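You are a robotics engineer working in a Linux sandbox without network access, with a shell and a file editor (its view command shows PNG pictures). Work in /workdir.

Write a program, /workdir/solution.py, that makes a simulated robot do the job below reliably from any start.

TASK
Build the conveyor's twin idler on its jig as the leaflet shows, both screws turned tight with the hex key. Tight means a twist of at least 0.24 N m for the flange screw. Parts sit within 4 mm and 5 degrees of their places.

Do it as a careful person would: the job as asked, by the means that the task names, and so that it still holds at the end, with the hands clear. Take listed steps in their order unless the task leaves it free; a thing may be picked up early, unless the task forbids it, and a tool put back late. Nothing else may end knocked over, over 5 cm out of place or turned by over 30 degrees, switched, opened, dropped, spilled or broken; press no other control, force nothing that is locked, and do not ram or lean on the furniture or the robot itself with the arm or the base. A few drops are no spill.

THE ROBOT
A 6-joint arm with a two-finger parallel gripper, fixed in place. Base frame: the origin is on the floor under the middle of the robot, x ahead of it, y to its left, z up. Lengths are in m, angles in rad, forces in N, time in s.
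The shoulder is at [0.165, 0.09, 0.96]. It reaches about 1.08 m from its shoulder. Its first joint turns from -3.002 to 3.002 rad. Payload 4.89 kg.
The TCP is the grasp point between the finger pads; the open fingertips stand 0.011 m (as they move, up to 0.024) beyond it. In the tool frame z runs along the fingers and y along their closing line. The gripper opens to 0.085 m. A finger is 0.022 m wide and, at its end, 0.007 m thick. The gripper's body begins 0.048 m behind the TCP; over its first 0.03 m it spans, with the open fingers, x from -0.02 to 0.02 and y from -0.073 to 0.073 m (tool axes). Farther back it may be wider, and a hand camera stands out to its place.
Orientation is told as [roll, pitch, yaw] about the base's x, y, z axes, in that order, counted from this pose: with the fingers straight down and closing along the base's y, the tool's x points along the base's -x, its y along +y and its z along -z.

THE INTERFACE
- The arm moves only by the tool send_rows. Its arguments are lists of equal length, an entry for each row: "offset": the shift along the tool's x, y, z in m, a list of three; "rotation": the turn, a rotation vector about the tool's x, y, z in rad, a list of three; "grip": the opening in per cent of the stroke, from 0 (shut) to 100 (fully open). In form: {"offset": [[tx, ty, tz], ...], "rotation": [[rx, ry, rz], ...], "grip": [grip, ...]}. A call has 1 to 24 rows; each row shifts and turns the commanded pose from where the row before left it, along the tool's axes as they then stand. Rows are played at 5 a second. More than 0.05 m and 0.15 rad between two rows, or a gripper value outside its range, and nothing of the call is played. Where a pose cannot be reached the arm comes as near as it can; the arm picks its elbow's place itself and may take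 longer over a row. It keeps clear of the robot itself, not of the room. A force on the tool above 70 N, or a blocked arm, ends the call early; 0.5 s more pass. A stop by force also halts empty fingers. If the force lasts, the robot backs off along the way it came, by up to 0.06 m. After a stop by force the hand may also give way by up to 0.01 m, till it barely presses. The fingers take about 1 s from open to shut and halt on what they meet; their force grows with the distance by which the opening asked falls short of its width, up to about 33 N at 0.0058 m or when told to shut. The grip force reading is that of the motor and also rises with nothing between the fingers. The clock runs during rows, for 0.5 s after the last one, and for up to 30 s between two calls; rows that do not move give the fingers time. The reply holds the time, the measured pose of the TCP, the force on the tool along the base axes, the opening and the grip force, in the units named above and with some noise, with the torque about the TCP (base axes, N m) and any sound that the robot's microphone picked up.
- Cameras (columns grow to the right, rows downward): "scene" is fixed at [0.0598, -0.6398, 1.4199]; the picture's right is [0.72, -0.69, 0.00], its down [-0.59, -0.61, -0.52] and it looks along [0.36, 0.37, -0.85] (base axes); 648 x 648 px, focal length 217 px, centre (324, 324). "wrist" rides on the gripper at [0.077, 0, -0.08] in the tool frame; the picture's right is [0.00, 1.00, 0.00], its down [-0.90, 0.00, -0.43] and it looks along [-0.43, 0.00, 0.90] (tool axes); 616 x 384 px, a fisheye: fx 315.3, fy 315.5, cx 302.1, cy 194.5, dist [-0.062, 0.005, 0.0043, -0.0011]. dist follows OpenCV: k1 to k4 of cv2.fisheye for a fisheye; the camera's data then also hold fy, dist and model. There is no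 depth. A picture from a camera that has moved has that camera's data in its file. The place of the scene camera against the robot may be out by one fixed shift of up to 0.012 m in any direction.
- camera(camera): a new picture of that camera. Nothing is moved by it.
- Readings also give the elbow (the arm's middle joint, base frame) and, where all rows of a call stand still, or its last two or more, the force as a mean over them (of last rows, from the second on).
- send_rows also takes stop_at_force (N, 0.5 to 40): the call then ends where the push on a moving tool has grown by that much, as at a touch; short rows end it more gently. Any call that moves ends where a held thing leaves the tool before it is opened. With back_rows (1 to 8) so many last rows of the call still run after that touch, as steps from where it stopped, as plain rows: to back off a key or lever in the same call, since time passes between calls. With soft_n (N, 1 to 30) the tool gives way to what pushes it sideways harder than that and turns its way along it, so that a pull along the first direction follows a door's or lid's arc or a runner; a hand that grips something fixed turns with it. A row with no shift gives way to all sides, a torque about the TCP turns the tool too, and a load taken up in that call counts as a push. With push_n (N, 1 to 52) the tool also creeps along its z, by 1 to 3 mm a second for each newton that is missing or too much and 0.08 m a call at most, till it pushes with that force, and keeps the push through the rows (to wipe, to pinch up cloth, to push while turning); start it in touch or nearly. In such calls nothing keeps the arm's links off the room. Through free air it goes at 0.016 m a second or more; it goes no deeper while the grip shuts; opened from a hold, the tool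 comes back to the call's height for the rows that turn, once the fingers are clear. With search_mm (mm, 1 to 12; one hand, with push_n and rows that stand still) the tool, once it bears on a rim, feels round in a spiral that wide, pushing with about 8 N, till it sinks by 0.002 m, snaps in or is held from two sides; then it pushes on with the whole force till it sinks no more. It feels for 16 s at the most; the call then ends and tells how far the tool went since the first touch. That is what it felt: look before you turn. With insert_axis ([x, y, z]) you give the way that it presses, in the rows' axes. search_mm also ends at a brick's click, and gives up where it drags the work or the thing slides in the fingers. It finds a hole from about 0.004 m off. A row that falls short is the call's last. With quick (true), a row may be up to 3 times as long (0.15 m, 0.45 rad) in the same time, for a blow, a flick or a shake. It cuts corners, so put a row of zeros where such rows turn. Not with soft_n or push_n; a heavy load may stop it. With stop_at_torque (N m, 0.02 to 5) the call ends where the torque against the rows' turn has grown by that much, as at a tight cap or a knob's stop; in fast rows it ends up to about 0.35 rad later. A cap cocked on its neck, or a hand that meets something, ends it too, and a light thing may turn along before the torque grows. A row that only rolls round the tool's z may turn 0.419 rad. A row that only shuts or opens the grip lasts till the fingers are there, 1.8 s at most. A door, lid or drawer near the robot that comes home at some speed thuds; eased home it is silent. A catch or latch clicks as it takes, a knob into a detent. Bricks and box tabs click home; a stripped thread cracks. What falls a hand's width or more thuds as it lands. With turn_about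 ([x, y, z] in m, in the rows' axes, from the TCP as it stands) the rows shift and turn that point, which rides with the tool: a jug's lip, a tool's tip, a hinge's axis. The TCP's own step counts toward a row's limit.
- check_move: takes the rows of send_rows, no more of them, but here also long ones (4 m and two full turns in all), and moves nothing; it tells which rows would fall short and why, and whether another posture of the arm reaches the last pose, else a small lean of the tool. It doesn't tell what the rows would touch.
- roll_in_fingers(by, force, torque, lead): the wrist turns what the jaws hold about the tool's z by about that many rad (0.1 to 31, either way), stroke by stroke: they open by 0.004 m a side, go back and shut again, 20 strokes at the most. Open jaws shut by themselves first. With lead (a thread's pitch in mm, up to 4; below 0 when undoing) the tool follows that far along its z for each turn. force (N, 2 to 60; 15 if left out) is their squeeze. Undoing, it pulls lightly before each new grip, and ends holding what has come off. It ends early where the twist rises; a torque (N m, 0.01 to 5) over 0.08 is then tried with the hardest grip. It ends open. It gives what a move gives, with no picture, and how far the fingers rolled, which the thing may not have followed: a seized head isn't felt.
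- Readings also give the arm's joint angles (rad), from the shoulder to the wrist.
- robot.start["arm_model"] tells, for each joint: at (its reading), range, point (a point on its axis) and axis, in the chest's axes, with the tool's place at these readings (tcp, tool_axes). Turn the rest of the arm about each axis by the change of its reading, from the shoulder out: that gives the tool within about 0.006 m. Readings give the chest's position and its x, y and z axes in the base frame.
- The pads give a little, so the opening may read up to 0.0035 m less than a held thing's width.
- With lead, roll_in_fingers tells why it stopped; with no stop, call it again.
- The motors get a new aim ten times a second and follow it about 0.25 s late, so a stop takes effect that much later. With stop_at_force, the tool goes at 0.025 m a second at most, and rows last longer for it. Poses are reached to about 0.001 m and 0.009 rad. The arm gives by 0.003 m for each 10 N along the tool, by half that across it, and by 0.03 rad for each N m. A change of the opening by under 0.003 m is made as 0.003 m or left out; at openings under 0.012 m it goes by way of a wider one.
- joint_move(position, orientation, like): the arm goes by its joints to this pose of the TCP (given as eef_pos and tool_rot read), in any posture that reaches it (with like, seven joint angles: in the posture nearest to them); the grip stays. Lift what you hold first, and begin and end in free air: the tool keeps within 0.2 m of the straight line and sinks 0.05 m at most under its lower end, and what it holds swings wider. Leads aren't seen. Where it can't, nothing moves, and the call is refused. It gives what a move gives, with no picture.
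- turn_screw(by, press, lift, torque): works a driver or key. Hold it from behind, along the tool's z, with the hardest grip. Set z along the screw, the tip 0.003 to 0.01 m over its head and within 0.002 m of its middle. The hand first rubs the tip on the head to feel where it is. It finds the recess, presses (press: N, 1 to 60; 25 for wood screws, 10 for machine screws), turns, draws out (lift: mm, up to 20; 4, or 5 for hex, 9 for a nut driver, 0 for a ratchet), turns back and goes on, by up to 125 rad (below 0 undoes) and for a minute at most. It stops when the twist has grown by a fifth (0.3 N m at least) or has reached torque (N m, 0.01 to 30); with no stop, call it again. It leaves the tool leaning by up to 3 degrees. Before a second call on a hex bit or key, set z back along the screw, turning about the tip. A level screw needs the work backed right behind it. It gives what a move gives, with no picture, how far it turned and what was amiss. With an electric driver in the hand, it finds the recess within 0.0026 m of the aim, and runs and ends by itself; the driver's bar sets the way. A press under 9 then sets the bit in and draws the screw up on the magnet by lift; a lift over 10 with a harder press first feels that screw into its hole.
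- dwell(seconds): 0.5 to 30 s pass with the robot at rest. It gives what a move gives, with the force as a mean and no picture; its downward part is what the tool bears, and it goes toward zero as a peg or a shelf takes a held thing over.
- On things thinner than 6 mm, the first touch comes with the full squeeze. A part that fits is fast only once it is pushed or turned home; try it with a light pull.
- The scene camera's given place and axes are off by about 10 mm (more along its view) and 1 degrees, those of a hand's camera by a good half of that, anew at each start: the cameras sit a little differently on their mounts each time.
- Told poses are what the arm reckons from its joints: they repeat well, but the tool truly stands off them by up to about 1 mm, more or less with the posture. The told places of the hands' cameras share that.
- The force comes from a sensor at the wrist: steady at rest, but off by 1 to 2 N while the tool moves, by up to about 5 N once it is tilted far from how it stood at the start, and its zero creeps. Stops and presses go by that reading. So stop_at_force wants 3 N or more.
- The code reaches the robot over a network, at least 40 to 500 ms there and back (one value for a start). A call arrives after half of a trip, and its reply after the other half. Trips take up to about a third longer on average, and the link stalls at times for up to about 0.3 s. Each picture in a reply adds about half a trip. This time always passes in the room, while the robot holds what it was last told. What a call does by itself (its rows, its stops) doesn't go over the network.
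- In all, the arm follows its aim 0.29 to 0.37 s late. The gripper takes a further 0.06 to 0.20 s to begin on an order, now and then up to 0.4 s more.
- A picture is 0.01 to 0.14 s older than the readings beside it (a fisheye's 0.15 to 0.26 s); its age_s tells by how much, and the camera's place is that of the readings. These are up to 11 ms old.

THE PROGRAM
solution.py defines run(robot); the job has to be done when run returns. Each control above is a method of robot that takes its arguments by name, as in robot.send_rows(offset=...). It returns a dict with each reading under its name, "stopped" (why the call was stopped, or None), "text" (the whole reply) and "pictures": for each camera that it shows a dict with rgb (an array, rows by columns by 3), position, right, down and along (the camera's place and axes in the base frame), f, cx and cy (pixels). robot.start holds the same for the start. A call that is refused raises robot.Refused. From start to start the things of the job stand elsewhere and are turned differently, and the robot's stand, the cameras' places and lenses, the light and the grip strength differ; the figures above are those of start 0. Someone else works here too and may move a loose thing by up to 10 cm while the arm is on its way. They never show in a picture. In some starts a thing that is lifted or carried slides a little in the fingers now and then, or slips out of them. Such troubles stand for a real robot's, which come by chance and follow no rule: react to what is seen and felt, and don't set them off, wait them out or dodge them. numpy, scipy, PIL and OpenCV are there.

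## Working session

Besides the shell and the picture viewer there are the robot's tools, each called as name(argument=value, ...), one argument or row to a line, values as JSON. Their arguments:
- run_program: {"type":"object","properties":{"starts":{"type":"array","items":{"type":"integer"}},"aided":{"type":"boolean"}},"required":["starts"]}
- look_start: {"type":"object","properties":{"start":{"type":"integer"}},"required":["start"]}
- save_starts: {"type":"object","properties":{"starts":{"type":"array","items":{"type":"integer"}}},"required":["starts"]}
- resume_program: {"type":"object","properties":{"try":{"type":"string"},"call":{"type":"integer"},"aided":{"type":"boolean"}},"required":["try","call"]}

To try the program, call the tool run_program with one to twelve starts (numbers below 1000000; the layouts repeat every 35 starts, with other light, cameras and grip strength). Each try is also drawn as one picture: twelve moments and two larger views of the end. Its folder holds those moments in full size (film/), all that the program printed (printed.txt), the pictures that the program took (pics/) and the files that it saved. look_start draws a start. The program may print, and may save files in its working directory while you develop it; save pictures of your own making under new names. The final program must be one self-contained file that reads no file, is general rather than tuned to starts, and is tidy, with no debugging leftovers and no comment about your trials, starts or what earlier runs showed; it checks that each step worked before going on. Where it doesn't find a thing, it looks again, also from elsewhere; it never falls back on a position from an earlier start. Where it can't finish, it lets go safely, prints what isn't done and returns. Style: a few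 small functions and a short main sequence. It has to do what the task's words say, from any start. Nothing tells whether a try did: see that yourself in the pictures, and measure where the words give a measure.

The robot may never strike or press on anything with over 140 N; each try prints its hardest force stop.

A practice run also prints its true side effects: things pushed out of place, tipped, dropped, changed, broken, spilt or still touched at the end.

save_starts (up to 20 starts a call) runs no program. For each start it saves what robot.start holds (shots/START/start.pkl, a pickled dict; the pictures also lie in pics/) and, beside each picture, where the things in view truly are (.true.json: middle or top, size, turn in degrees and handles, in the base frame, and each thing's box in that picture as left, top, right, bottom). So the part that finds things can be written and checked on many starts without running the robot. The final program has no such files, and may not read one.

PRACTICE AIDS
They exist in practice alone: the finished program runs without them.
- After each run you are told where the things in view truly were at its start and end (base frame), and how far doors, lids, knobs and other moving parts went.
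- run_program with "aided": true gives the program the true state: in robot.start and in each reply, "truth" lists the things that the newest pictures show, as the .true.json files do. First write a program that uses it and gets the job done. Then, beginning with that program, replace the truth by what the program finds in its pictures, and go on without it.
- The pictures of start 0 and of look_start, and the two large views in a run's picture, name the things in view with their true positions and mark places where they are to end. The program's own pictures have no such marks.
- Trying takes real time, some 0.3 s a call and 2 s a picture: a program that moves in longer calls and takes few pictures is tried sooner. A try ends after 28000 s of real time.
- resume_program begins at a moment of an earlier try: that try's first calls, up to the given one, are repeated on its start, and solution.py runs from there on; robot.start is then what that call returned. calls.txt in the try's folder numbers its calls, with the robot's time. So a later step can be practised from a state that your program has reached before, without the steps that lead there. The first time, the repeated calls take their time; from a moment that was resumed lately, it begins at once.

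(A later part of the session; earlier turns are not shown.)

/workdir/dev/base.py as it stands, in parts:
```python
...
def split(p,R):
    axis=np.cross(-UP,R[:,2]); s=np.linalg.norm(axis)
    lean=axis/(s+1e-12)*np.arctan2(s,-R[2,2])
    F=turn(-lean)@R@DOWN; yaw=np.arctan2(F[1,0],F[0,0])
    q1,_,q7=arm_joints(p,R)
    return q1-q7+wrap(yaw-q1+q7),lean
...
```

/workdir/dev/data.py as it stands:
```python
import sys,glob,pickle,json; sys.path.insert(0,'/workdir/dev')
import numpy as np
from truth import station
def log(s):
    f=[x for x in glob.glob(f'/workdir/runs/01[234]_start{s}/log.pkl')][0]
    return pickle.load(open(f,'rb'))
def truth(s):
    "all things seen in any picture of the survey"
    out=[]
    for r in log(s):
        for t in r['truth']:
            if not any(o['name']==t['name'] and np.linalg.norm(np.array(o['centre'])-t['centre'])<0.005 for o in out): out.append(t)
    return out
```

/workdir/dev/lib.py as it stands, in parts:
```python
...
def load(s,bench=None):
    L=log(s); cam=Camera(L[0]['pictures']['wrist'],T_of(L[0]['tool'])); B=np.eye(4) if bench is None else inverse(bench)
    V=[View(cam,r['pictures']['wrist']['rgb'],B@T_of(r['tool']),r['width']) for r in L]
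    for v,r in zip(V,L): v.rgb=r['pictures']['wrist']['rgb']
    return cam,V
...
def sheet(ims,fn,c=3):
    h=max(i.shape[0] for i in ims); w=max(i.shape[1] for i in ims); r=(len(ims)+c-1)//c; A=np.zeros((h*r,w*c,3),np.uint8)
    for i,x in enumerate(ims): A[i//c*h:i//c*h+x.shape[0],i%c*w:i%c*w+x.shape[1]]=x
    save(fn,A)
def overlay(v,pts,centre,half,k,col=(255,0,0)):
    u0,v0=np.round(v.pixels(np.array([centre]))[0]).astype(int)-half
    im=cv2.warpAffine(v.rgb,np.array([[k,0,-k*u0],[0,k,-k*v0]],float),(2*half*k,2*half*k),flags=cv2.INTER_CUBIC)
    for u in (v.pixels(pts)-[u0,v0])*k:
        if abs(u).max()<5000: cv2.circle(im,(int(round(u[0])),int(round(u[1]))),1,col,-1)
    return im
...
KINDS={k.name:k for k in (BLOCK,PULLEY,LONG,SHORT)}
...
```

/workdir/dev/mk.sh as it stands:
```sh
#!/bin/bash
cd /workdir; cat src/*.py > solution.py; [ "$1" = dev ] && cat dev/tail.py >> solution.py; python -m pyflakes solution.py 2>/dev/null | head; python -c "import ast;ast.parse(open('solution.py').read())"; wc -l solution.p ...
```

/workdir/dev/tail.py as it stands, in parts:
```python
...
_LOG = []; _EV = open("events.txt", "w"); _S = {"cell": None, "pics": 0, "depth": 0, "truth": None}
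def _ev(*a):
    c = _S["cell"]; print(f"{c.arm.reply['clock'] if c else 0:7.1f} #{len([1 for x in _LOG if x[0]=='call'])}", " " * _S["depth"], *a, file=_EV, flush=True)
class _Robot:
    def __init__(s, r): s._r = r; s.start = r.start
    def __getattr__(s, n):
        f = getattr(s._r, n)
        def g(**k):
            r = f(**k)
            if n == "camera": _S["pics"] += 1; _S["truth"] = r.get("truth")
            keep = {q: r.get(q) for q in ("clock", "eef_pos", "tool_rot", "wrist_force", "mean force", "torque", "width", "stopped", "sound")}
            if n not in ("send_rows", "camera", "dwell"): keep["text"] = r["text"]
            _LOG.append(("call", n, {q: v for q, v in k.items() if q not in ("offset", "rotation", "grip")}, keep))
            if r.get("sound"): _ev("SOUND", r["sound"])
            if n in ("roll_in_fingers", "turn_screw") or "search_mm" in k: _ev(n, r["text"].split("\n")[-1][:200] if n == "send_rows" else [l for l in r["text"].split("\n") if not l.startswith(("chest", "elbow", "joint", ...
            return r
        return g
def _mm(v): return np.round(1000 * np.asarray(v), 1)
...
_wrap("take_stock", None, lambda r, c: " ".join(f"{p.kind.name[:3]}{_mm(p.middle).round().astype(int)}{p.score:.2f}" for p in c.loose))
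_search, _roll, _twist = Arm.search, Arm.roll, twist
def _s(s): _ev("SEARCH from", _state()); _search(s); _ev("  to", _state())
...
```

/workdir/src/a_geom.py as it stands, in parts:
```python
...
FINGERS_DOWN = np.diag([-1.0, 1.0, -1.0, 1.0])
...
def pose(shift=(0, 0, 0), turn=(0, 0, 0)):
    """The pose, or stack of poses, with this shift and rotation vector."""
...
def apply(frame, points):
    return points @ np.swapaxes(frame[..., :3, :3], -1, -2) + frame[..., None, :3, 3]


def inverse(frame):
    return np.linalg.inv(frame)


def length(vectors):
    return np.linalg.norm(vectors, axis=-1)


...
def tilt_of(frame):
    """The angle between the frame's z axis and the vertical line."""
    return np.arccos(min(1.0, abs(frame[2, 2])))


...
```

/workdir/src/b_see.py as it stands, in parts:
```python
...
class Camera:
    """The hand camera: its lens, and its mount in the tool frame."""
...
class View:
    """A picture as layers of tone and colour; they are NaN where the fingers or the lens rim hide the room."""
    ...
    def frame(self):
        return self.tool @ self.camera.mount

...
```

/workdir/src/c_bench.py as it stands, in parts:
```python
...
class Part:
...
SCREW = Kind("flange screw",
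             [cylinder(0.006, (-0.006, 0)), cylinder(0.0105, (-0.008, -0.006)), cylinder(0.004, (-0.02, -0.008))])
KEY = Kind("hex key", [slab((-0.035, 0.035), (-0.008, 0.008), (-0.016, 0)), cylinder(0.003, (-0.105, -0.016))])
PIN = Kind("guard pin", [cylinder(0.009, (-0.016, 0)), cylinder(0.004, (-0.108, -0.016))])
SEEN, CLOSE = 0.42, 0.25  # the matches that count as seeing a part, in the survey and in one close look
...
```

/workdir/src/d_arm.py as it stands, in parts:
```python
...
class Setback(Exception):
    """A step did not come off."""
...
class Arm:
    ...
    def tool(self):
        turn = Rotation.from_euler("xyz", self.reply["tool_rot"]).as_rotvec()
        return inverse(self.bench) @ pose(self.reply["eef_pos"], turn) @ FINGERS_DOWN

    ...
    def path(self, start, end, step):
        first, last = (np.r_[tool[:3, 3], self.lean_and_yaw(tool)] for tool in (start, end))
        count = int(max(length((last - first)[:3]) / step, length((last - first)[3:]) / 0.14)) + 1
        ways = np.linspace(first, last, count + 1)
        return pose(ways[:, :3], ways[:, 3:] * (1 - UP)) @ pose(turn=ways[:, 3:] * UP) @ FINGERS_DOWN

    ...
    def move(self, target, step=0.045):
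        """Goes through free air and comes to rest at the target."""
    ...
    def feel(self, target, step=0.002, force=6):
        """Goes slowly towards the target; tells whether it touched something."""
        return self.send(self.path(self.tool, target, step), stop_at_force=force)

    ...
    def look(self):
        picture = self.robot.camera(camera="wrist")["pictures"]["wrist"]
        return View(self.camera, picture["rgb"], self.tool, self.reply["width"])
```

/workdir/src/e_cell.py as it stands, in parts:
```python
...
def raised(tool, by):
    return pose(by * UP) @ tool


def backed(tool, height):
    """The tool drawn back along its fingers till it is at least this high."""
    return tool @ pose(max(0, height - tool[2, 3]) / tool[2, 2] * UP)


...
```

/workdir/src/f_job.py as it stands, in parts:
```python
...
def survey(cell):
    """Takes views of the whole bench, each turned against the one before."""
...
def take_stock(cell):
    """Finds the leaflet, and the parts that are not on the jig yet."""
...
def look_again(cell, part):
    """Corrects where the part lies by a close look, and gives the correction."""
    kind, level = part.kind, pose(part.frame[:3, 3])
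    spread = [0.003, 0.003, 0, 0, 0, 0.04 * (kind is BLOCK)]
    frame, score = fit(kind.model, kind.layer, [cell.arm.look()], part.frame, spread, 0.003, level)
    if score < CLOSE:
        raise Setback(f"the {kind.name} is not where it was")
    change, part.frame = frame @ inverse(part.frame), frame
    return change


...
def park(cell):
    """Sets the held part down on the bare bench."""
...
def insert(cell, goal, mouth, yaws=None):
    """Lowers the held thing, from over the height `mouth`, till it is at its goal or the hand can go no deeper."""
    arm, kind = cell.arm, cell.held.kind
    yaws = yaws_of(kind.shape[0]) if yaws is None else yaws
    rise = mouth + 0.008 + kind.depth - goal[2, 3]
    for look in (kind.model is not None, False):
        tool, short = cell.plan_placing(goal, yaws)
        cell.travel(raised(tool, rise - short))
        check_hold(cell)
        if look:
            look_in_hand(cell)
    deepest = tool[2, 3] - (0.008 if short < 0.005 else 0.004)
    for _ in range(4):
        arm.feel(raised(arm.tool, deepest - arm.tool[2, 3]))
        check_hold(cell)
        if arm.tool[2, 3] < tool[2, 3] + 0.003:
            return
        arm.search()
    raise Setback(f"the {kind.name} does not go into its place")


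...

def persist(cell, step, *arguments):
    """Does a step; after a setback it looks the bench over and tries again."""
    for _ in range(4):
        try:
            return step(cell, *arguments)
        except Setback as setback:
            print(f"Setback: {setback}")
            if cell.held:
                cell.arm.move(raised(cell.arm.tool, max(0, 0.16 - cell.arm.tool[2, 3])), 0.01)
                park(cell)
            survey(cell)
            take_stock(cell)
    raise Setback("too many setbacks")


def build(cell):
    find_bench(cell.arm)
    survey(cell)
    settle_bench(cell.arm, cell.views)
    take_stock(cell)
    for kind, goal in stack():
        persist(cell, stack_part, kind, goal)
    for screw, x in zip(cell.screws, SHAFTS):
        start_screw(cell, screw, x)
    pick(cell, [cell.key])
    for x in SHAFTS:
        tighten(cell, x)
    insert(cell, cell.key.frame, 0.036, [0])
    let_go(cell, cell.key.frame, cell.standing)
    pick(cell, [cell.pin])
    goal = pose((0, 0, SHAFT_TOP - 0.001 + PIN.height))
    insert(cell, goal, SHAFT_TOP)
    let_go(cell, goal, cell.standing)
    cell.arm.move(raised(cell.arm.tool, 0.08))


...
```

```bash
cd /workdir; wc -l src/*; cat runs/018_start18/events.txt | cut -c1-330
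```

```text
  128 src/a_geom.py
  183 src/b_see.py
  188 src/c_bench.py
  129 src/d_arm.py
  129 src/e_cell.py
  276 src/f_job.py
 1033 total
    3.5 #3  survey 
   69.3 #75  take_stock 
   69.3 #75   -> bea[-353  -91    8]0.77 bea[  4 124   8]0.77 lon[ 206 -136   11]0.82 pul[172  26  13]0.81 pul[257 146   8]0.80 lon[  92 -160   11]0.80 pul[317  43   7]0.78 pul[-80  21  11]0.75 sho[ 19 -77   5]0.74 sho[57 40 11]0.72 pul[ -87 -123    7]0.70 pul[ 325 -162    7]0.60
   69.3 #75  pick 
   69.3 #75   reach_for 
   96.0 #79    fit pic17 score 0.02 shift[ 3.7 -2.6  0. ] tilt 0>0
   96.0 #79    !! Setback('the bearing block is not where it was') tcp[  3.7 124.1  59.9] F[0.0, -0.3, 0.2] w38.3
   96.0 #79   !! Setback('the bearing block is not where it was') tcp[  3.7 124.1  59.9] F[0.0, -0.3, 0.2] w38.3
   96.0 #79  survey 
  165.9 #156  take_stock 
  165.9 #156   -> bea[-353  -91    7]0.77 bea[ 54 138   8]0.77 lon[ 206 -136   11]0.82 pul[172  26  14]0.81 lon[  92 -160   10]0.81 pul[257 146   8]0.80 pul[317  43   8]0.79 pul[-80  21  12]0.74 sho[ 19 -78   5]0.73 sho[57 40 11]0.72 pul[ -88 -123    7]0.70 pul[ 324 -162    7]0.59
  165.9 #156  pick 
  165.9 #156   reach_for 
  184.7 #161    fit pic33 score 0.83 shift[-0.2  0.5  0. ] tilt 0>0
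  184.7 #161    -> bearing block at [-352.9  -91.7    7.4] tilt 0 pitch 0 slack 16 w 22
  190.2 #164   -> tcp[-353.4  -92.3   59.7] F[0.0, 0.5, -1.7] w22.0
  190.2 #164  insert bearing block [ 0.  0. 32.]
  196.7 #169   fit pic34 score 0.84 shift[-1.1  0.4  1.6] tilt 0>1
  201.3 #172   SEARCH from tcp[  0.4  -0.4 137.7] F[-1.0, 0.2, -0.5] w22.0
  201.3 #173   send_rows chest axes: [[1.0, 0.0, 0.0], [0.0, 1.0, 0.0], [0.0, 0.0, 1.0]]
  209.8 #173     to tcp[-0.2 -0.5 57.9] F[-0.1, 0.2, -0.8] w22.0
  212.7 #174   -> off [-1.2 -0.6 -1.2] tcp[-0.2 -0.6 43.2] F[-0.5, 0.9, 1.2] w22.0
  215.4 #176  pick 
  215.4 #176   reach_for 
  223.3 #182    fit pic35 score 0.71 shift[ 0.3 -0.  -0. ] tilt 0>0
  223.3 #182    -> pulley at [316.3  42.9   7.5] tilt 0 pitch 0 slack 16 w 35
  229.1 #185   -> tcp[315.7  42.6  59.8] F[0.0, 0.4, -0.8] w34.4
  229.1 #185  insert pulley [-36.   0.  45.]
  234.7 #189   fit pic36 score 0.29 shift[-4.7  0.1 -0.8] tilt 0>3
  239.7 #192   SEARCH from tcp[-39.5   2.  137.5] F[0.1, 0.5, -0.5] w34.4
  239.7 #193   send_rows stopped in row 2: it sank and bears again, or is held from two sides; the commanded pose is now the measured one
  247.0 #193     to tcp[-38.2   1.4  67.9] F[-0.1, 0.0, 0.4] w33.7
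  248.3 #194   -> off [ 1.7 -1.5 16.5] tcp[-38.1   1.6  71.5] F[-0.2, 0.7, 0.0] w33.7
  250.8 #196  pick 
  250.8 #196   reach_for 
  255.4 #201    fit pic37 score 0.73 shift[0.3 0.3 0. ] tilt 0>0
  255.4 #201    -> pulley at [171.6  26.6  14. ] tilt 0 pitch 0 slack 16 w 35
  261.4 #204   -> tcp[171.1  26.4  65.7] F[0.5, 0.5, -0.3] w34.0
  261.4 #204  insert pulley [36.  0. 45.]
  266.1 #208   fit pic38 score 0.30 shift[0.4 0.2 0.3] tilt 0>11
  271.9 #211   SEARCH from tcp[ 38.1  -3.  130.5] F[0.8, -0.2, 1.0] w33.7
  271.9 #212   send_rows stopped in row 2: it sank and bears again, or is held from two sides; the commanded pose is now the measured one
  283.8 #212     to tcp[38.2 -3.2 66.9] F[0.4, 0.0, 0.3] w33.7
  285.0 #213   -> off [ 0.3 -0.6 17.2] tcp[38.1 -3.2 72.8] F[0.7, 0.4, -0.4] w33.7
  287.6 #215  pick 
  287.6 #215   reach_for 
  291.9 #220    fit pic39 score 0.68 shift[-0.4  0.1  0. ] tilt 0>0
  291.9 #220    -> short spacer at [ 19.5 -77.8   4.8] tilt 0 pitch 0 slack 16 w 24
  297.4 #223   -> tcp[ 19.  -77.7  59. ] F[0.2, 0.1, -0.8] w24.5
  297.4 #223  insert short spacer [-36.   0.  54.]
  301.2 #225   !! Setback('the arm was stopped: stopped in row 4: the held thing left the tool; the commanded pose is now the measured one') tcp[-3.620e+01 -1.000e-01  1.472e+02] F[-0.1, 0.2, -0.6] w0.0
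  302.5 #226  park 
  305.4 #229   !! Setback('the short spacer has slipped out of the fingers') tcp[ -0.  130.2  59. ] F[0.0, 0.0, -0.5] w0.0
  305.4 #229  END
```

```bash
cd /workdir/dev; cat > runlib.py <<'E'
from lib import *
import os
from PIL import Image
KINDS.update({k.name:k for k in (SCREW,KEY,PIN)})
TN={'pulley':'belt pulley','hex key':'t-handle hex key'}
def rundir(n,s): return glob.glob(f'/workdir/runs/{int(n):03d}_start{s}')[0]
def runlog(d): return pickle.load(open(d+'/log.pkl','rb'))
def picfile(d,n):
    F=sorted(glob.glob(d+'/pics/*_wrist.png'),key=lambda f:int(os.path.basename(f).split('_')[0])); return F[n]
def view_of_fit(d,f):
    fn=picfile(d,f['pic']); J=json.load(open(fn[:-4]+'.json')); rgb=np.array(Image.open(fn).convert('RGB'))
    cam=Camera(J,np.eye(4)); cam.mount=f['mount']; v=View(cam,rgb,f['tool'],f['width']); v.rgb=rgb; return v
def true_of(f,frame=None):
    k=KINDS[f['kind']]; mid=Part(k,f['guess'] if frame is None else frame).middle
    T=[(apply(inverse(f['bench']),np.array([t['centre']]))[0],t) for t in f['truth'] or [] if t['name']==TN.get(k.name,k.name)]
    return min(T,key=lambda t:length(t[0]-mid),default=(None,None))
def show_fit(d,f,half=75,k=3):
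    v=view_of_fit(d,f); K=KINDS[f['kind']]
    return overlay(v,apply(f['frame'],K.model[:,:3]),Part(K,f['guess']).middle,half,k)
E
cat > t_fit.py <<'E'
from runlib import *
d=rundir(*sys.argv[1:3]); ims=[]
for x in runlog(d):
    if x[0]=='fit' and (len(sys.argv)==3 or str(x[1]['pic']) in sys.argv[3:]):
        f=x[1]; c,t=true_of(f); K=KINDS[f['kind']]; R=f['tool'][:3,:3]
        if c is not None: print(f['pic'],f['kind'],f['held'],round(f['score'],2),'guess err',((Part(K,f['guess']).middle-c)@R*1000).round(1),'fit err',((Part(K,f['frame']).middle-c)@R*1000).round(1),t['tilt'])
        ims.append(show_fit(d,f))
sheet(ims[:12],'look.png',4 if len(ims)>6 else 3)
E
python t_fit.py 18 18
```

```text
17 bearing block False 0.02 guess err [-12.5 -50.2   0. ] fit err [ -8.7 -52.8   0. ] 0
33 bearing block False 0.83 guess err [ 0.5 -0.6  0.4] fit err [ 0.3 -0.2  0.4] 0
34 bearing block True 0.84 guess err [-0.1 -1.2  0.9] fit err [-1.3 -0.8  2.5] 0
35 pulley False 0.71 guess err [ 0.6  0.3 -0.7] fit err [ 0.9  0.2 -0.7] 0
36 pulley True 0.29 guess err [1.  0.4 0. ] fit err [-3.4  0.6 -0.7] 1
37 pulley False 0.73 guess err [ 1.1  0.3 -1.2] fit err [ 1.4  0.6 -1.2] 0
38 pulley True 0.3 guess err [ 0.5  0.2 -0.9] fit err [-0.3  0.4 -0.7] 0
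39 short spacer False 0.68 guess err [ 0.3  0.4 -0. ] fit err [-0.1  0.6 -0. ] 0
```

View /workdir/pics/look.png

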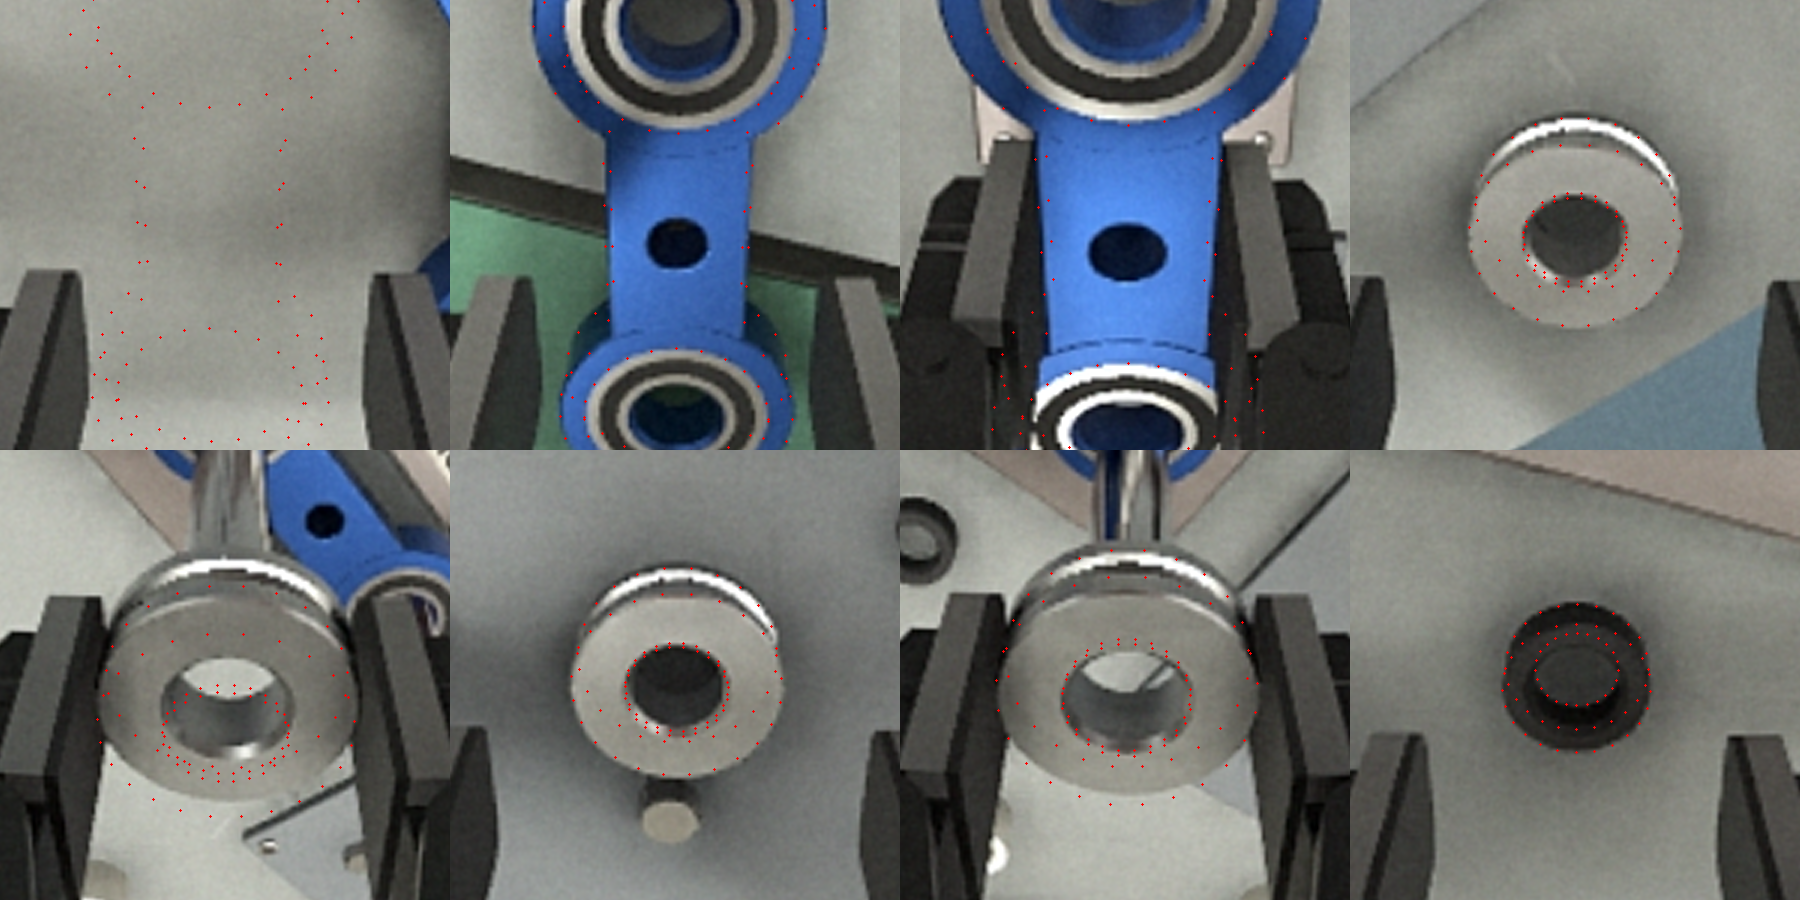

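```bash
cd /workdir
python - <<'E'
s=open('src/f_job.py').read()
s=s.replace('''    if score < CLOSE:
        raise Setback(f"the {held.kind.name} sits badly in the fingers")
    held.frame = inverse(view.tool) @ frame
    held.frame[1, 3] = 0
''','')
s=s.replace("arm.feel(raised(arm.tool, deepest - arm.tool[2, 3]))","arm.feel(raised(arm.tool, deepest - arm.tool[2, 3]), force=10)")
a=s.index('def persist'); b=s.index('def build')
s=s[:a]+'''def recover(cell):
    """Frees the hand and looks the bench over afresh."""
    arm = cell.arm
    if arm.reply["width"] < 0.006:
        cell.held = None
    arm.move(backed(arm.tool, 0.16), 0.01)
    if cell.held:
        park(cell)
    survey(cell)
    take_stock(cell)


def persist(cell, step, *arguments):
    """Does a step; after a setback it recovers and tries again."""
    for attempt in range(5):
        try:
            if attempt:
                recover(cell)
            return step(cell, *arguments)
        except Setback as setback:
            print(f"Setback: {setback}")
    raise Setback("too many setbacks")


'''+s[b:]
open('src/f_job.py','w').write(s)
s=open('dev/tail.py').read()
s=s.replace('''            _LOG.append(("call"''','''            c = _S["cell"]
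            if c and c.held and r.get("truth") and r.get("eef_pos") is not None:
                nm = {"pulley": "belt pulley", "hex key": "t-handle hex key"}.get(c.held.kind.name, c.held.kind.name)
                T = pose(r["eef_pos"], Rotation.from_euler("xyz", r["tool_rot"]).as_rotvec()) @ FINGERS_DOWN
                ts = [(apply(inverse(T), np.array([t["centre"]]))[0], t) for t in r["truth"] if t["name"] == nm]
                if ts:
                    p, t = min(ts, key=lambda x: length(x[0])); keep["inhand"] = (nm, p, t["tilt"], t["yaw"], T)
                    e = p - (c.held.frame[:3, 3] - c.held.frame[:3, 2] * c.held.kind.depth / 2); k0 = _S.get("slide")
                    if k0 is None or k0[0] is not c.held or length(e - k0[1]) > 0.0016 or abs(t["tilt"] - k0[2]) > 2:
                        _ev("   TRUE in hand err", _mm(e), "tilt", t["tilt"], f"(thought {np.degrees(tilt_of(inverse(c.arm.bench) @ T @ c.held.frame)):.0f})", "z", round(1000 * (r["eef_pos"][2] - 0.72))); _S["slide"] = (c.held, e, t["tilt"])
            _LOG.append(("call"''')
s=s.replace('''r["text"].split("\\n")[-1][:200] if n == "send_rows"''','''(r["stopped"] or "")[:90] if n == "send_rows"''')
s=s.replace('''_search, _roll''','''_insert = insert
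def insert(c, goal, mouth, yaws=None):
    if c.held.kind.model is None:
        v = c.arm.look(); _LOG.append(("kit", dict(kind=c.held.kind.name, pic=_S["pics"], tool=v.tool, width=c.arm.reply["width"], guess=v.tool @ c.held.frame, truth=_S["truth"], bench=c.arm.bench, mount=c.arm.camera.mount)))
    _insert(c, goal, mouth, yaws)
_search, _roll''')
open('dev/tail.py','w').write(s)
E
dev/mk.sh dev
```

```text
1125 solution.py
```

run_program(
  starts=[0,1,2,3,4,5,6,7],
  aided=true,
)

```text
start 0: the program ran to its end; ended at 479 s after 327 calls; force stops 5, the hardest at 117 N; side effects: none; picture: runs/019_start0/film.png
truly, at the start (base frame, m): bearing block middle [0.269, -0.641, 0.733], turned -21.0 degrees; belt pulley middle [0.432, -0.736, 0.732], turned -56.0 degrees; belt pulley middle [0.67, -0.535, 0.726], turned -56.0 degrees; short spacer middle [0.442, -0.604, 0.724], turned 64.0 degrees; short spacer middle [0.525, -0.787, 0.73], turned 69.0 degrees; belt pulley middle [0.698, -0.717, 0.726], turned -145.0 degrees; belt pulley middle [0.525, -0.711, 0.732], turned -81.0 degrees; long spacer middle [0.296, -0.824, 0.73], turned -113.0 degrees; long spacer middle [0.708, -0.657, 0.73], turned -49.0 degrees; belt pulley middle [0.375, -0.805, 0.726], turned -142.0 degrees; belt pulley middle [0.305, -0.566, 0.726], turned 4.0 degrees; bearing block middle [0.095, -0.798, 0.73], turned 133.0 degrees; guard pin middle [0.49, -0.553, 0.774], turned -180.0 degrees; flange screw middle [0.235, -0.568, 0.754], turned -180.0 degrees; flange screw middle [0.195, -0.568, 0.754], turned -180.0 degrees
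truly, at the end (base frame, m): bearing block middle [0.269, -0.641, 0.733], turned -21.0 degrees; belt pulley middle [0.432, -0.736, 0.732], turned -56.0 degrees; belt pulley middle [0.67, -0.535, 0.726], turned -56.0 degrees; short spacer middle [0.442, -0.604, 0.724], turned 64.0 degrees; short spacer middle [0.525, -0.787, 0.73], turned 69.0 degrees; belt pulley middle [0.525, -0.711, 0.732], turned -81.0 degrees; long spacer middle [0.296, -0.824, 0.73], turned -113.0 degrees; belt pulley middle [0.375, -0.805, 0.726], turned -142.0 degrees; belt pulley middle [0.305, -0.566, 0.726], turned 4.0 degrees; bearing block middle [0.095, -0.798, 0.73], turned 133.0 degrees; guard pin middle [0.49, -0.553, 0.774], turned -180.0 degrees; flange screw middle [0.235, -0.568, 0.754], turned -180.0 degrees; flange screw middle [0.195, -0.568, 0.754], turned -180.0 degrees; t-handle hex key middle [0.145, -0.568, 0.776], turned -90.0 degrees; leaflet middle [0.422, -0.967, 0.853], turned -179.0 degrees
Setback: the arm was stopped: stopped in row 9: the force on the tool passed its limit at 88 N (the readings are from after the stop); the commanded pose is now the measured one
Setback: the arm was stopped: stopped in row 9: the force on the tool passed its limit at 87 N (the readings are from after the stop); the commanded pose is now the measured one
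Setback: the arm was stopped: stopped in row 9: the force on the tool passed its limit at 88 N (the readings are from after the stop); the commanded pose is now the measured one
Setback: the arm was stopped: stopped in row 9: the force on the tool passed its limit at 89 N (the readings are from after the stop); the commanded pose is now the measured one
Setback: the arm was stopped: stopped in row 9: the force on the tool passed its limit at 117 N (the readings are from after the stop); the commanded pose is now the measured one
Not finished: too many setbacks

start 1: the program ran to its end; ended at 1129 s after 765 calls; force stops 0; side effects: none; picture: runs/019_start1/film.png
truly, at the start (base frame, m): bearing block middle [0.532, -0.124, 0.727], turned -44.0 degrees; belt pulley middle [0.948, -0.007, 0.73], turned 89.0 degrees; belt pulley middle [0.589, 0.018, 0.726], turned 35.0 degrees; short spacer middle [0.771, 0.075, 0.73], turned 91.0 degrees; short spacer middle [0.752, 0.153, 0.724], turned 147.0 degrees; belt pulley middle [0.807, -0.221, 0.726], turned 38.0 degrees; belt pulley middle [0.674, -0.079, 0.73], turned 176.0 degrees; long spacer middle [0.809, -0.037, 0.736], turned -126.0 degrees; long spacer middle [0.721, 0.104, 0.73], turned -114.0 degrees; belt pulley middle [0.712, -0.216, 0.726], turned -163.0 degrees; belt pulley middle [0.732, -0.295, 0.726], turned -33.0 degrees; bearing block middle [0.632, -0.355, 0.727], turned 26.0 degrees; guard pin middle [0.667, 0.026, 0.774], turned -135.0 degrees; flange screw middle [0.497, -0.165, 0.754], turned -135.0 degrees; flange screw middle [0.469, -0.193, 0.754], turned -135.0 degrees; t-handle hex key middle [0.433, -0.228, 0.776], turned -45.0 degrees
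truly, at the end (base frame, m): bearing block middle [0.681, -0.151, 0.827], turned 45.0 degrees; belt pulley middle [0.706, -0.125, 0.813], turned 86.0 degrees; belt pulley middle [0.656, -0.176, 0.78], turned 36.0 degrees; short spacer middle [0.656, -0.176, 0.769], turned 89.0 degrees; short spacer middle [0.707, -0.125, 0.769], turned 149.0 degrees; belt pulley middle [0.655, -0.176, 0.758], turned 35.0 degrees; belt pulley middle [0.706, -0.125, 0.78], turned -168.0 degrees; long spacer middle [0.707, -0.126, 0.797], turned -129.0 degrees; long spacer middle [0.656, -0.176, 0.797], turned -113.0 degrees; belt pulley middle [0.655, -0.176, 0.813], turned -163.0 degrees; belt pulley middle [0.707, -0.125, 0.758], turned -32.0 degrees; bearing block middle [0.681, -0.151, 0.745], turned 45.0 degrees; guard pin middle [0.667, 0.026, 0.774], turned -135.0 degrees; flange screw middle [0.655, -0.176, 0.833], turned -122.0 degrees; flange screw middle [0.706, -0.125, 0.834], turned 151.0 degrees; t-handle hex key middle [0.723, -0.116, 0.89], turned -59.0 degrees
Not finished: the hex key has slipped out of the fingers

start 2: the program ran to its end; ended at 1195 s after 579 calls; force stops 0; side effects: none; picture: runs/019_start2/film.png
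truly, at the start (base frame, m): bearing block middle [0.485, -0.679, 0.73], turned -21.0 degrees; belt pulley middle [0.456, -0.471, 0.726], turned 165.0 degrees; belt pulley middle [0.61, -0.76, 0.726], turned 179.0 degrees; short spacer middle [0.648, -0.447, 0.724], turned 67.0 degrees; short spacer middle [0.693, -0.572, 0.73], turned -117.0 degrees; belt pulley middle [0.712, -0.445, 0.726], turned 49.0 degrees; belt pulley middle [0.419, -0.551, 0.732], turned -71.0 degrees; long spacer middle [0.385, -0.471, 0.73], turned -177.0 degrees; long spacer middle [0.59, -0.822, 0.73], turned 74.0 degrees; belt pulley middle [0.737, -0.736, 0.726], turned 28.0 degrees; belt pulley middle [0.291, -0.701, 0.726], turned -127.0 degrees; bearing block middle [0.141, -0.666, 0.732], turned -138.0 degrees; guard pin middle [0.54, -0.453, 0.774], turned -180.0 degrees; flange screw middle [0.285, -0.468, 0.754], turned -180.0 degrees; flange screw middle [0.245, -0.468, 0.754], turned -180.0 degrees
truly, at the end (base frame, m): bearing block middle [0.425, -0.588, 0.745], turned 0.0 degrees; belt pulley middle [0.461, -0.588, 0.758], turned 53.0 degrees; belt pulley middle [0.461, -0.588, 0.78], turned -103.0 degrees; belt pulley middle [0.389, -0.588, 0.758], turned -108.0 degrees; bearing block middle [0.426, -0.588, 0.826], turned -180.0 degrees; guard pin middle [0.425, -0.588, 0.795], turned -173.0 degrees; flange screw middle [0.389, -0.588, 0.833], turned -174.0 degrees; flange screw middle [0.461, -0.588, 0.833], turned -169.0 degrees; t-handle hex key middle [0.196, -0.468, 0.777], turned -90.0 degrees; leaflet middle [0.324, -0.871, 0.853], turned -172.0 degrees
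Setback: the pulley is not where it was

start 3: the program ran to its end; ended at 533 s after 325 calls; force stops 0; side effects: none; picture: runs/019_start3/film.png
truly, at the start (base frame, m): bearing block middle [0.196, -0.512, 0.732], turned 87.0 degrees; belt pulley middle [0.679, -0.436, 0.726], turned -66.0 degrees; belt pulley middle [0.336, -0.566, 0.732], turned 168.0 degrees; short spacer middle [0.792, -0.683, 0.724], turned 70.0 degrees; short spacer middle [0.776, -0.496, 0.724], turned 93.0 degrees; belt pulley middle [0.399, -0.436, 0.726], turned 140.0 degrees; belt pulley middle [0.535, -0.426, 0.726], turned -99.0 degrees; long spacer middle [0.792, -0.569, 0.73], turned -111.0 degrees; long spacer middle [0.522, -0.666, 0.73], turned 123.0 degrees; belt pulley middle [0.642, -0.567, 0.732], turned -70.0 degrees; belt pulley middle [0.501, -0.496, 0.726], turned -26.0 degrees; bearing block middle [0.407, -0.683, 0.73], turned -114.0 degrees; guard pin middle [0.59, -0.453, 0.774], turned -180.0 degrees; flange screw middle [0.335, -0.468, 0.754], turned -180.0 degrees; flange screw middle [0.295, -0.468, 0.754], turned -180.0 degrees; t-handle hex key middle [0.245, -0.468, 0.776], turned -90.0 degrees
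truly, at the end (base frame, m): bearing block middle [0.475, -0.588, 0.827], turned 180.0 degrees; belt pulley middle [0.439, -0.588, 0.758], turned -65.0 degrees; belt pulley middle [0.511, -0.588, 0.78], turned -99.0 degrees; belt pulley middle [0.439, -0.588, 0.78], turned -72.0 degrees; belt pulley middle [0.511, -0.588, 0.758], turned -33.0 degrees; bearing block middle [0.475, -0.588, 0.745], turned -180.0 degrees; guard pin middle [0.59, -0.453, 0.774], turned -180.0 degrees; flange screw middle [0.439, -0.588, 0.839], turned 81.0 degrees; flange screw middle [0.154, -0.749, 0.735], turned 116.0 degrees; t-handle hex key middle [0.245, -0.468, 0.776], turned -90.0 degrees; black plug middle [-0.062, -0.587, 0.728], turned -89.0 degrees; teal plug middle [-0.07, -0.649, 0.727], turned 89.0 degrees; leaflet middle [0.456, -0.89, 0.853], turned 172.0 degrees
Not finished: the arm was stopped: stopped in row 2: the held thing left the tool; the commanded pose is now the measured one

start 4: the program ran to its end; ended at 793 s after 521 calls; force stops 0; side effects: none; picture: runs/019_start4/film.png
truly, at the start (base frame, m): bearing block middle [0.23, -0.688, 0.73], turned -159.0 degrees; belt pulley middle [0.653, -0.791, 0.726], turned -162.0 degrees; belt pulley middle [0.393, -0.642, 0.73], turned 85.0 degrees; short spacer middle [0.681, -0.451, 0.724], turned -4.0 degrees; short spacer middle [0.497, -0.58, 0.73], turned -28.0 degrees; belt pulley middle [0.614, -0.434, 0.726], turned 83.0 degrees; belt pulley middle [0.461, -0.697, 0.726], turned -140.0 degrees; long spacer middle [0.751, -0.567, 0.73], turned 117.0 degrees; long spacer middle [0.471, -0.499, 0.73], turned 3.0 degrees; belt pulley middle [0.359, -0.448, 0.726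], turned -115.0 degrees; belt pulley middle [0.342, -0.697, 0.726], turned 91.0 degrees; bearing block middle [0.421, -0.481, 0.727], turned -89.0 degrees; guard pin middle [0.54, -0.453, 0.774], turned -180.0 degrees; flange screw middle [0.285, -0.468, 0.754], turned -180.0 degrees; flange screw middle [0.245, -0.468, 0.754], turned -180.0 degrees; t-handle hex key middle [0.195, -0.468, 0.776], turned -90.0 degrees
truly, at the end (base frame, m): bearing block middle [0.426, -0.588, 0.827], turned 180.0 degrees; belt pulley middle [0.461, -0.588, 0.78], turned -115.0 degrees; belt pulley middle [0.461, -0.588, 0.758], turned 104.0 degrees; bearing block middle [0.425, -0.588, 0.745], turned 0.0 degrees; guard pin middle [0.54, -0.453, 0.774], turned -180.0 degrees; flange screw middle [0.389, -0.588, 0.839], turned 86.0 degrees; flange screw middle [0.25, -0.459, 0.766], turned -176.0 degrees; t-handle hex key middle [0.195, -0.468, 0.776], turned -90.0 degrees; black plug middle [-0.112, -0.587, 0.728], turned -89.0 degrees; leaflet middle [0.357, -0.863, 0.853], turned -177.0 degrees; teal plug middle [-0.12, -0.649, 0.727], turned 89.0 degrees
Setback: the arm was stopped: stopped in row 3: the held thing left the tool; the commanded pose is now the measured one
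Setback: no part to take was found in a place where the hand has room
Setback: the pulley is not where it was
Not finished: the arm was stopped: stopped in row 2: the held thing left the tool; the commanded pose is now the measured one

start 5: the program ran to its end; ended at 1132 s after 628 calls; force stops 0; side effects: ir key on the floor; picture: runs/019_start5/film.png
truly, at the start (base frame, m): bearing block middle [0.583, -0.332, 0.738], turned -38.0 degrees; belt pulley middle [0.7, 0.019, 0.726], turned 25.0 degrees; belt pulley middle [0.566, -0.151, 0.726], turned 76.0 degrees; short spacer middle [0.876, -0.048, 0.73], turned -20.0 degrees; short spacer middle [0.633, -0.2, 0.729], turned -22.0 degrees; belt pulley middle [0.789, -0.27, 0.726], turned 142.0 degrees; belt pulley middle [0.669, -0.302, 0.732], turned 2.0 degrees; long spacer middle [0.956, -0.102, 0.733], turned -60.0 degrees; long spacer middle [0.556, -0.226, 0.73], turned 142.0 degrees; belt pulley middle [0.594, -0.087, 0.726], turned 19.0 degrees; belt pulley middle [0.745, -0.336, 0.726], turned 146.0 degrees; bearing block middle [0.439, -0.467, 0.73], turned 48.0 degrees; guard pin middle [0.667, -0.045, 0.774], turned -135.0 degrees; flange screw middle [0.497, -0.235, 0.754], turned -135.0 degrees; flange screw middle [0.469, -0.264, 0.754], turned -135.0 degrees
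truly, at the end (base frame, m): bearing block middle [0.681, -0.221, 0.827], turned 45.0 degrees; belt pulley middle [0.655, -0.246, 0.78], turned 25.0 degrees; belt pulley middle [0.656, -0.247, 0.813], turned 76.0 degrees; short spacer middle [0.655, -0.247, 0.769], turned -21.0 degrees; short spacer middle [0.707, -0.196, 0.769], turned -15.0 degrees; belt pulley middle [0.655, -0.247, 0.758], turned 150.0 degrees; belt pulley middle [0.706, -0.196, 0.813], turned -1.0 degrees; long spacer middle [0.707, -0.196, 0.797], turned -61.0 degrees; long spacer middle [0.655, -0.247, 0.797], turned 143.0 degrees; belt pulley middle [0.707, -0.196, 0.78], turned 9.0 degrees; belt pulley middle [0.707, -0.196, 0.758], turned 148.0 degrees; bearing block middle [0.681, -0.221, 0.745], turned 45.0 degrees; guard pin middle [0.667, -0.045, 0.774], turned -136.0 degrees; flange screw middle [0.655, -0.247, 0.833], turned -100.0 degrees; flange screw middle [0.706, -0.196, 0.833], turned -125.0 degrees; leaflet middle [0.834, -0.442, 0.853], turned -134.0 degrees
Setback: the short spacer does not go into its place
Setback: the pulley does not go into its place
Not finished: the arm was stopped: stopped in row 5: the held thing left the tool; the commanded pose is now the measured one

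start 6: the program ran to its end; ended at 1138 s after 676 calls; force stops 0; side effects: none; picture: runs/019_start6/film.png
truly, at the start (base frame, m): bearing block middle [0.457, -0.724, 0.73], turned 82.0 degrees; belt pulley middle [0.606, -0.493, 0.726], turned 150.0 degrees; belt pulley middle [0.709, -0.575, 0.731], turned 51.0 degrees; short spacer middle [0.425, -0.497, 0.724], turned -43.0 degrees; short spacer middle [0.71, -0.708, 0.729], turned 164.0 degrees; belt pulley middle [0.548, -0.78, 0.726], turned -3.0 degrees; belt pulley middle [0.71, -0.48, 0.726], turned -168.0 degrees; long spacer middle [0.742, -0.635, 0.73], turned -162.0 degrees; long spacer middle [0.366, -0.742, 0.73], turned -132.0 degrees; belt pulley middle [0.638, -0.6, 0.732], turned 18.0 degrees; belt pulley middle [0.249, -0.767, 0.726], turned -87.0 degrees; bearing block middle [0.41, -0.553, 0.727], turned -3.0 degrees; guard pin middle [0.54, -0.503, 0.774], turned -180.0 degrees; flange screw middle [0.285, -0.518, 0.754], turned -180.0 degrees; flange screw middle [0.245, -0.518, 0.754], turned -180.0 degrees; t-handle hex key middle [0.195, -0.518, 0.776], turned -90.0 degrees
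truly, at the end (base frame, m): bearing block middle [0.425, -0.638, 0.745], turned -1.0 degrees; belt pulley middle [0.461, -0.638, 0.78], turned 150.0 degrees; belt pulley middle [0.461, -0.638, 0.813], turned 112.0 degrees; short spacer middle [0.389, -0.638, 0.769], turned -53.0 degrees; short spacer middle [0.461, -0.638, 0.769], turned 127.0 degrees; belt pulley middle [0.389, -0.638, 0.813], turned -3.0 degrees; belt pulley middle [0.461, -0.638, 0.758], turned -173.0 degrees; long spacer middle [0.461, -0.638, 0.797], turned -153.0 degrees; long spacer middle [0.389, -0.638, 0.797], turned -142.0 degrees; belt pulley middle [0.389, -0.638, 0.758], turned 19.0 degrees; belt pulley middle [0.389, -0.638, 0.78], turned -75.0 degrees; bearing block middle [0.425, -0.638, 0.827], turned 1.0 degrees; guard pin middle [0.54, -0.503, 0.774], turned -180.0 degrees; flange screw middle [0.389, -0.638, 0.833], turned -173.0 degrees; flange screw middle [0.461, -0.638, 0.839], turned 59.0 degrees; black plug middle [-0.112, -0.637, 0.728], turned -89.0 degrees
Setback: the pulley is not where it was
Setback: the arm was stopped: stopped in row 3: the held thing left the tool; the commanded pose is now the measured one
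Not finished: the hex key has slipped out of the fingers

start 7: the program ran to its end; ended at 745 s after 425 calls; force stops 0; side effects: none; picture: runs/019_start7/film.png
truly, at the start (base frame, m): bearing block middle [0.427, -0.735, 0.727], turned 176.0 degrees; belt pulley middle [0.72, -0.518, 0.726], turned 74.0 degrees; belt pulley middle [0.401, -0.523, 0.726], turned -124.0 degrees; short spacer middle [0.583, -0.545, 0.73], turned 160.0 degrees; short spacer middle [0.678, -0.794, 0.724], turned 64.0 degrees; belt pulley middle [0.455, -0.675, 0.732], turned 164.0 degrees; belt pulley middle [0.665, -0.47, 0.726], turned 85.0 degrees; long spacer middle [0.458, -0.487, 0.73], turned 131.0 degrees; long spacer middle [0.314, -0.71, 0.734], turned 30.0 degrees; belt pulley middle [0.469, -0.599, 0.732], turned -118.0 degrees; belt pulley middle [0.18, -0.769, 0.726], turned 56.0 degrees; bearing block middle [0.143, -0.667, 0.738], turned 106.0 degrees; guard pin middle [0.54, -0.503, 0.774], turned -180.0 degrees; flange screw middle [0.285, -0.518, 0.754], turned -180.0 degrees; flange screw middle [0.245, -0.518, 0.754], turned -180.0 degrees; t-handle hex key middle [0.195, -0.518, 0.776], turned -90.0 degrees
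truly, at the end (base frame, m): bearing block middle [0.426, -0.638, 0.745], turned -180.0 degrees; belt pulley middle [0.461, -0.638, 0.813], turned 75.0 degrees; belt pulley middle [0.461, -0.638, 0.78], turned -125.0 degrees; short spacer middle [0.389, -0.638, 0.769], turned 168.0 degrees; short spacer middle [0.461, -0.638, 0.769], turned 61.0 degrees; belt pulley middle [0.389, -0.638, 0.813], turned 165.0 degrees; belt pulley middle [0.461, -0.638, 0.758], turned 86.0 degrees; long spacer middle [0.389, -0.638, 0.797], turned 120.0 degrees; long spacer middle [0.461, -0.638, 0.797], turned 28.0 degrees; belt pulley middle [0.389, -0.638, 0.78], turned -88.0 degrees; belt pulley middle [0.389, -0.638, 0.758], turned 73.0 degrees; bearing block middle [0.425, -0.638, 0.827], turned -180.0 degrees; guard pin middle [0.54, -0.503, 0.774], turned -180.0 degrees; flange screw middle [0.389, -0.638, 0.839], turned 85.0 degrees; flange screw middle [0.461, -0.638, 0.839], turned 90.0 degrees; t-handle hex key middle [0.198, -0.517, 0.777], turned -90.0 degrees
Setback: the long spacer is not where it was
Not finished: the arm was stopped: stopped in row 5: the held thing left the tool; the commanded pose is now the measured one
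```

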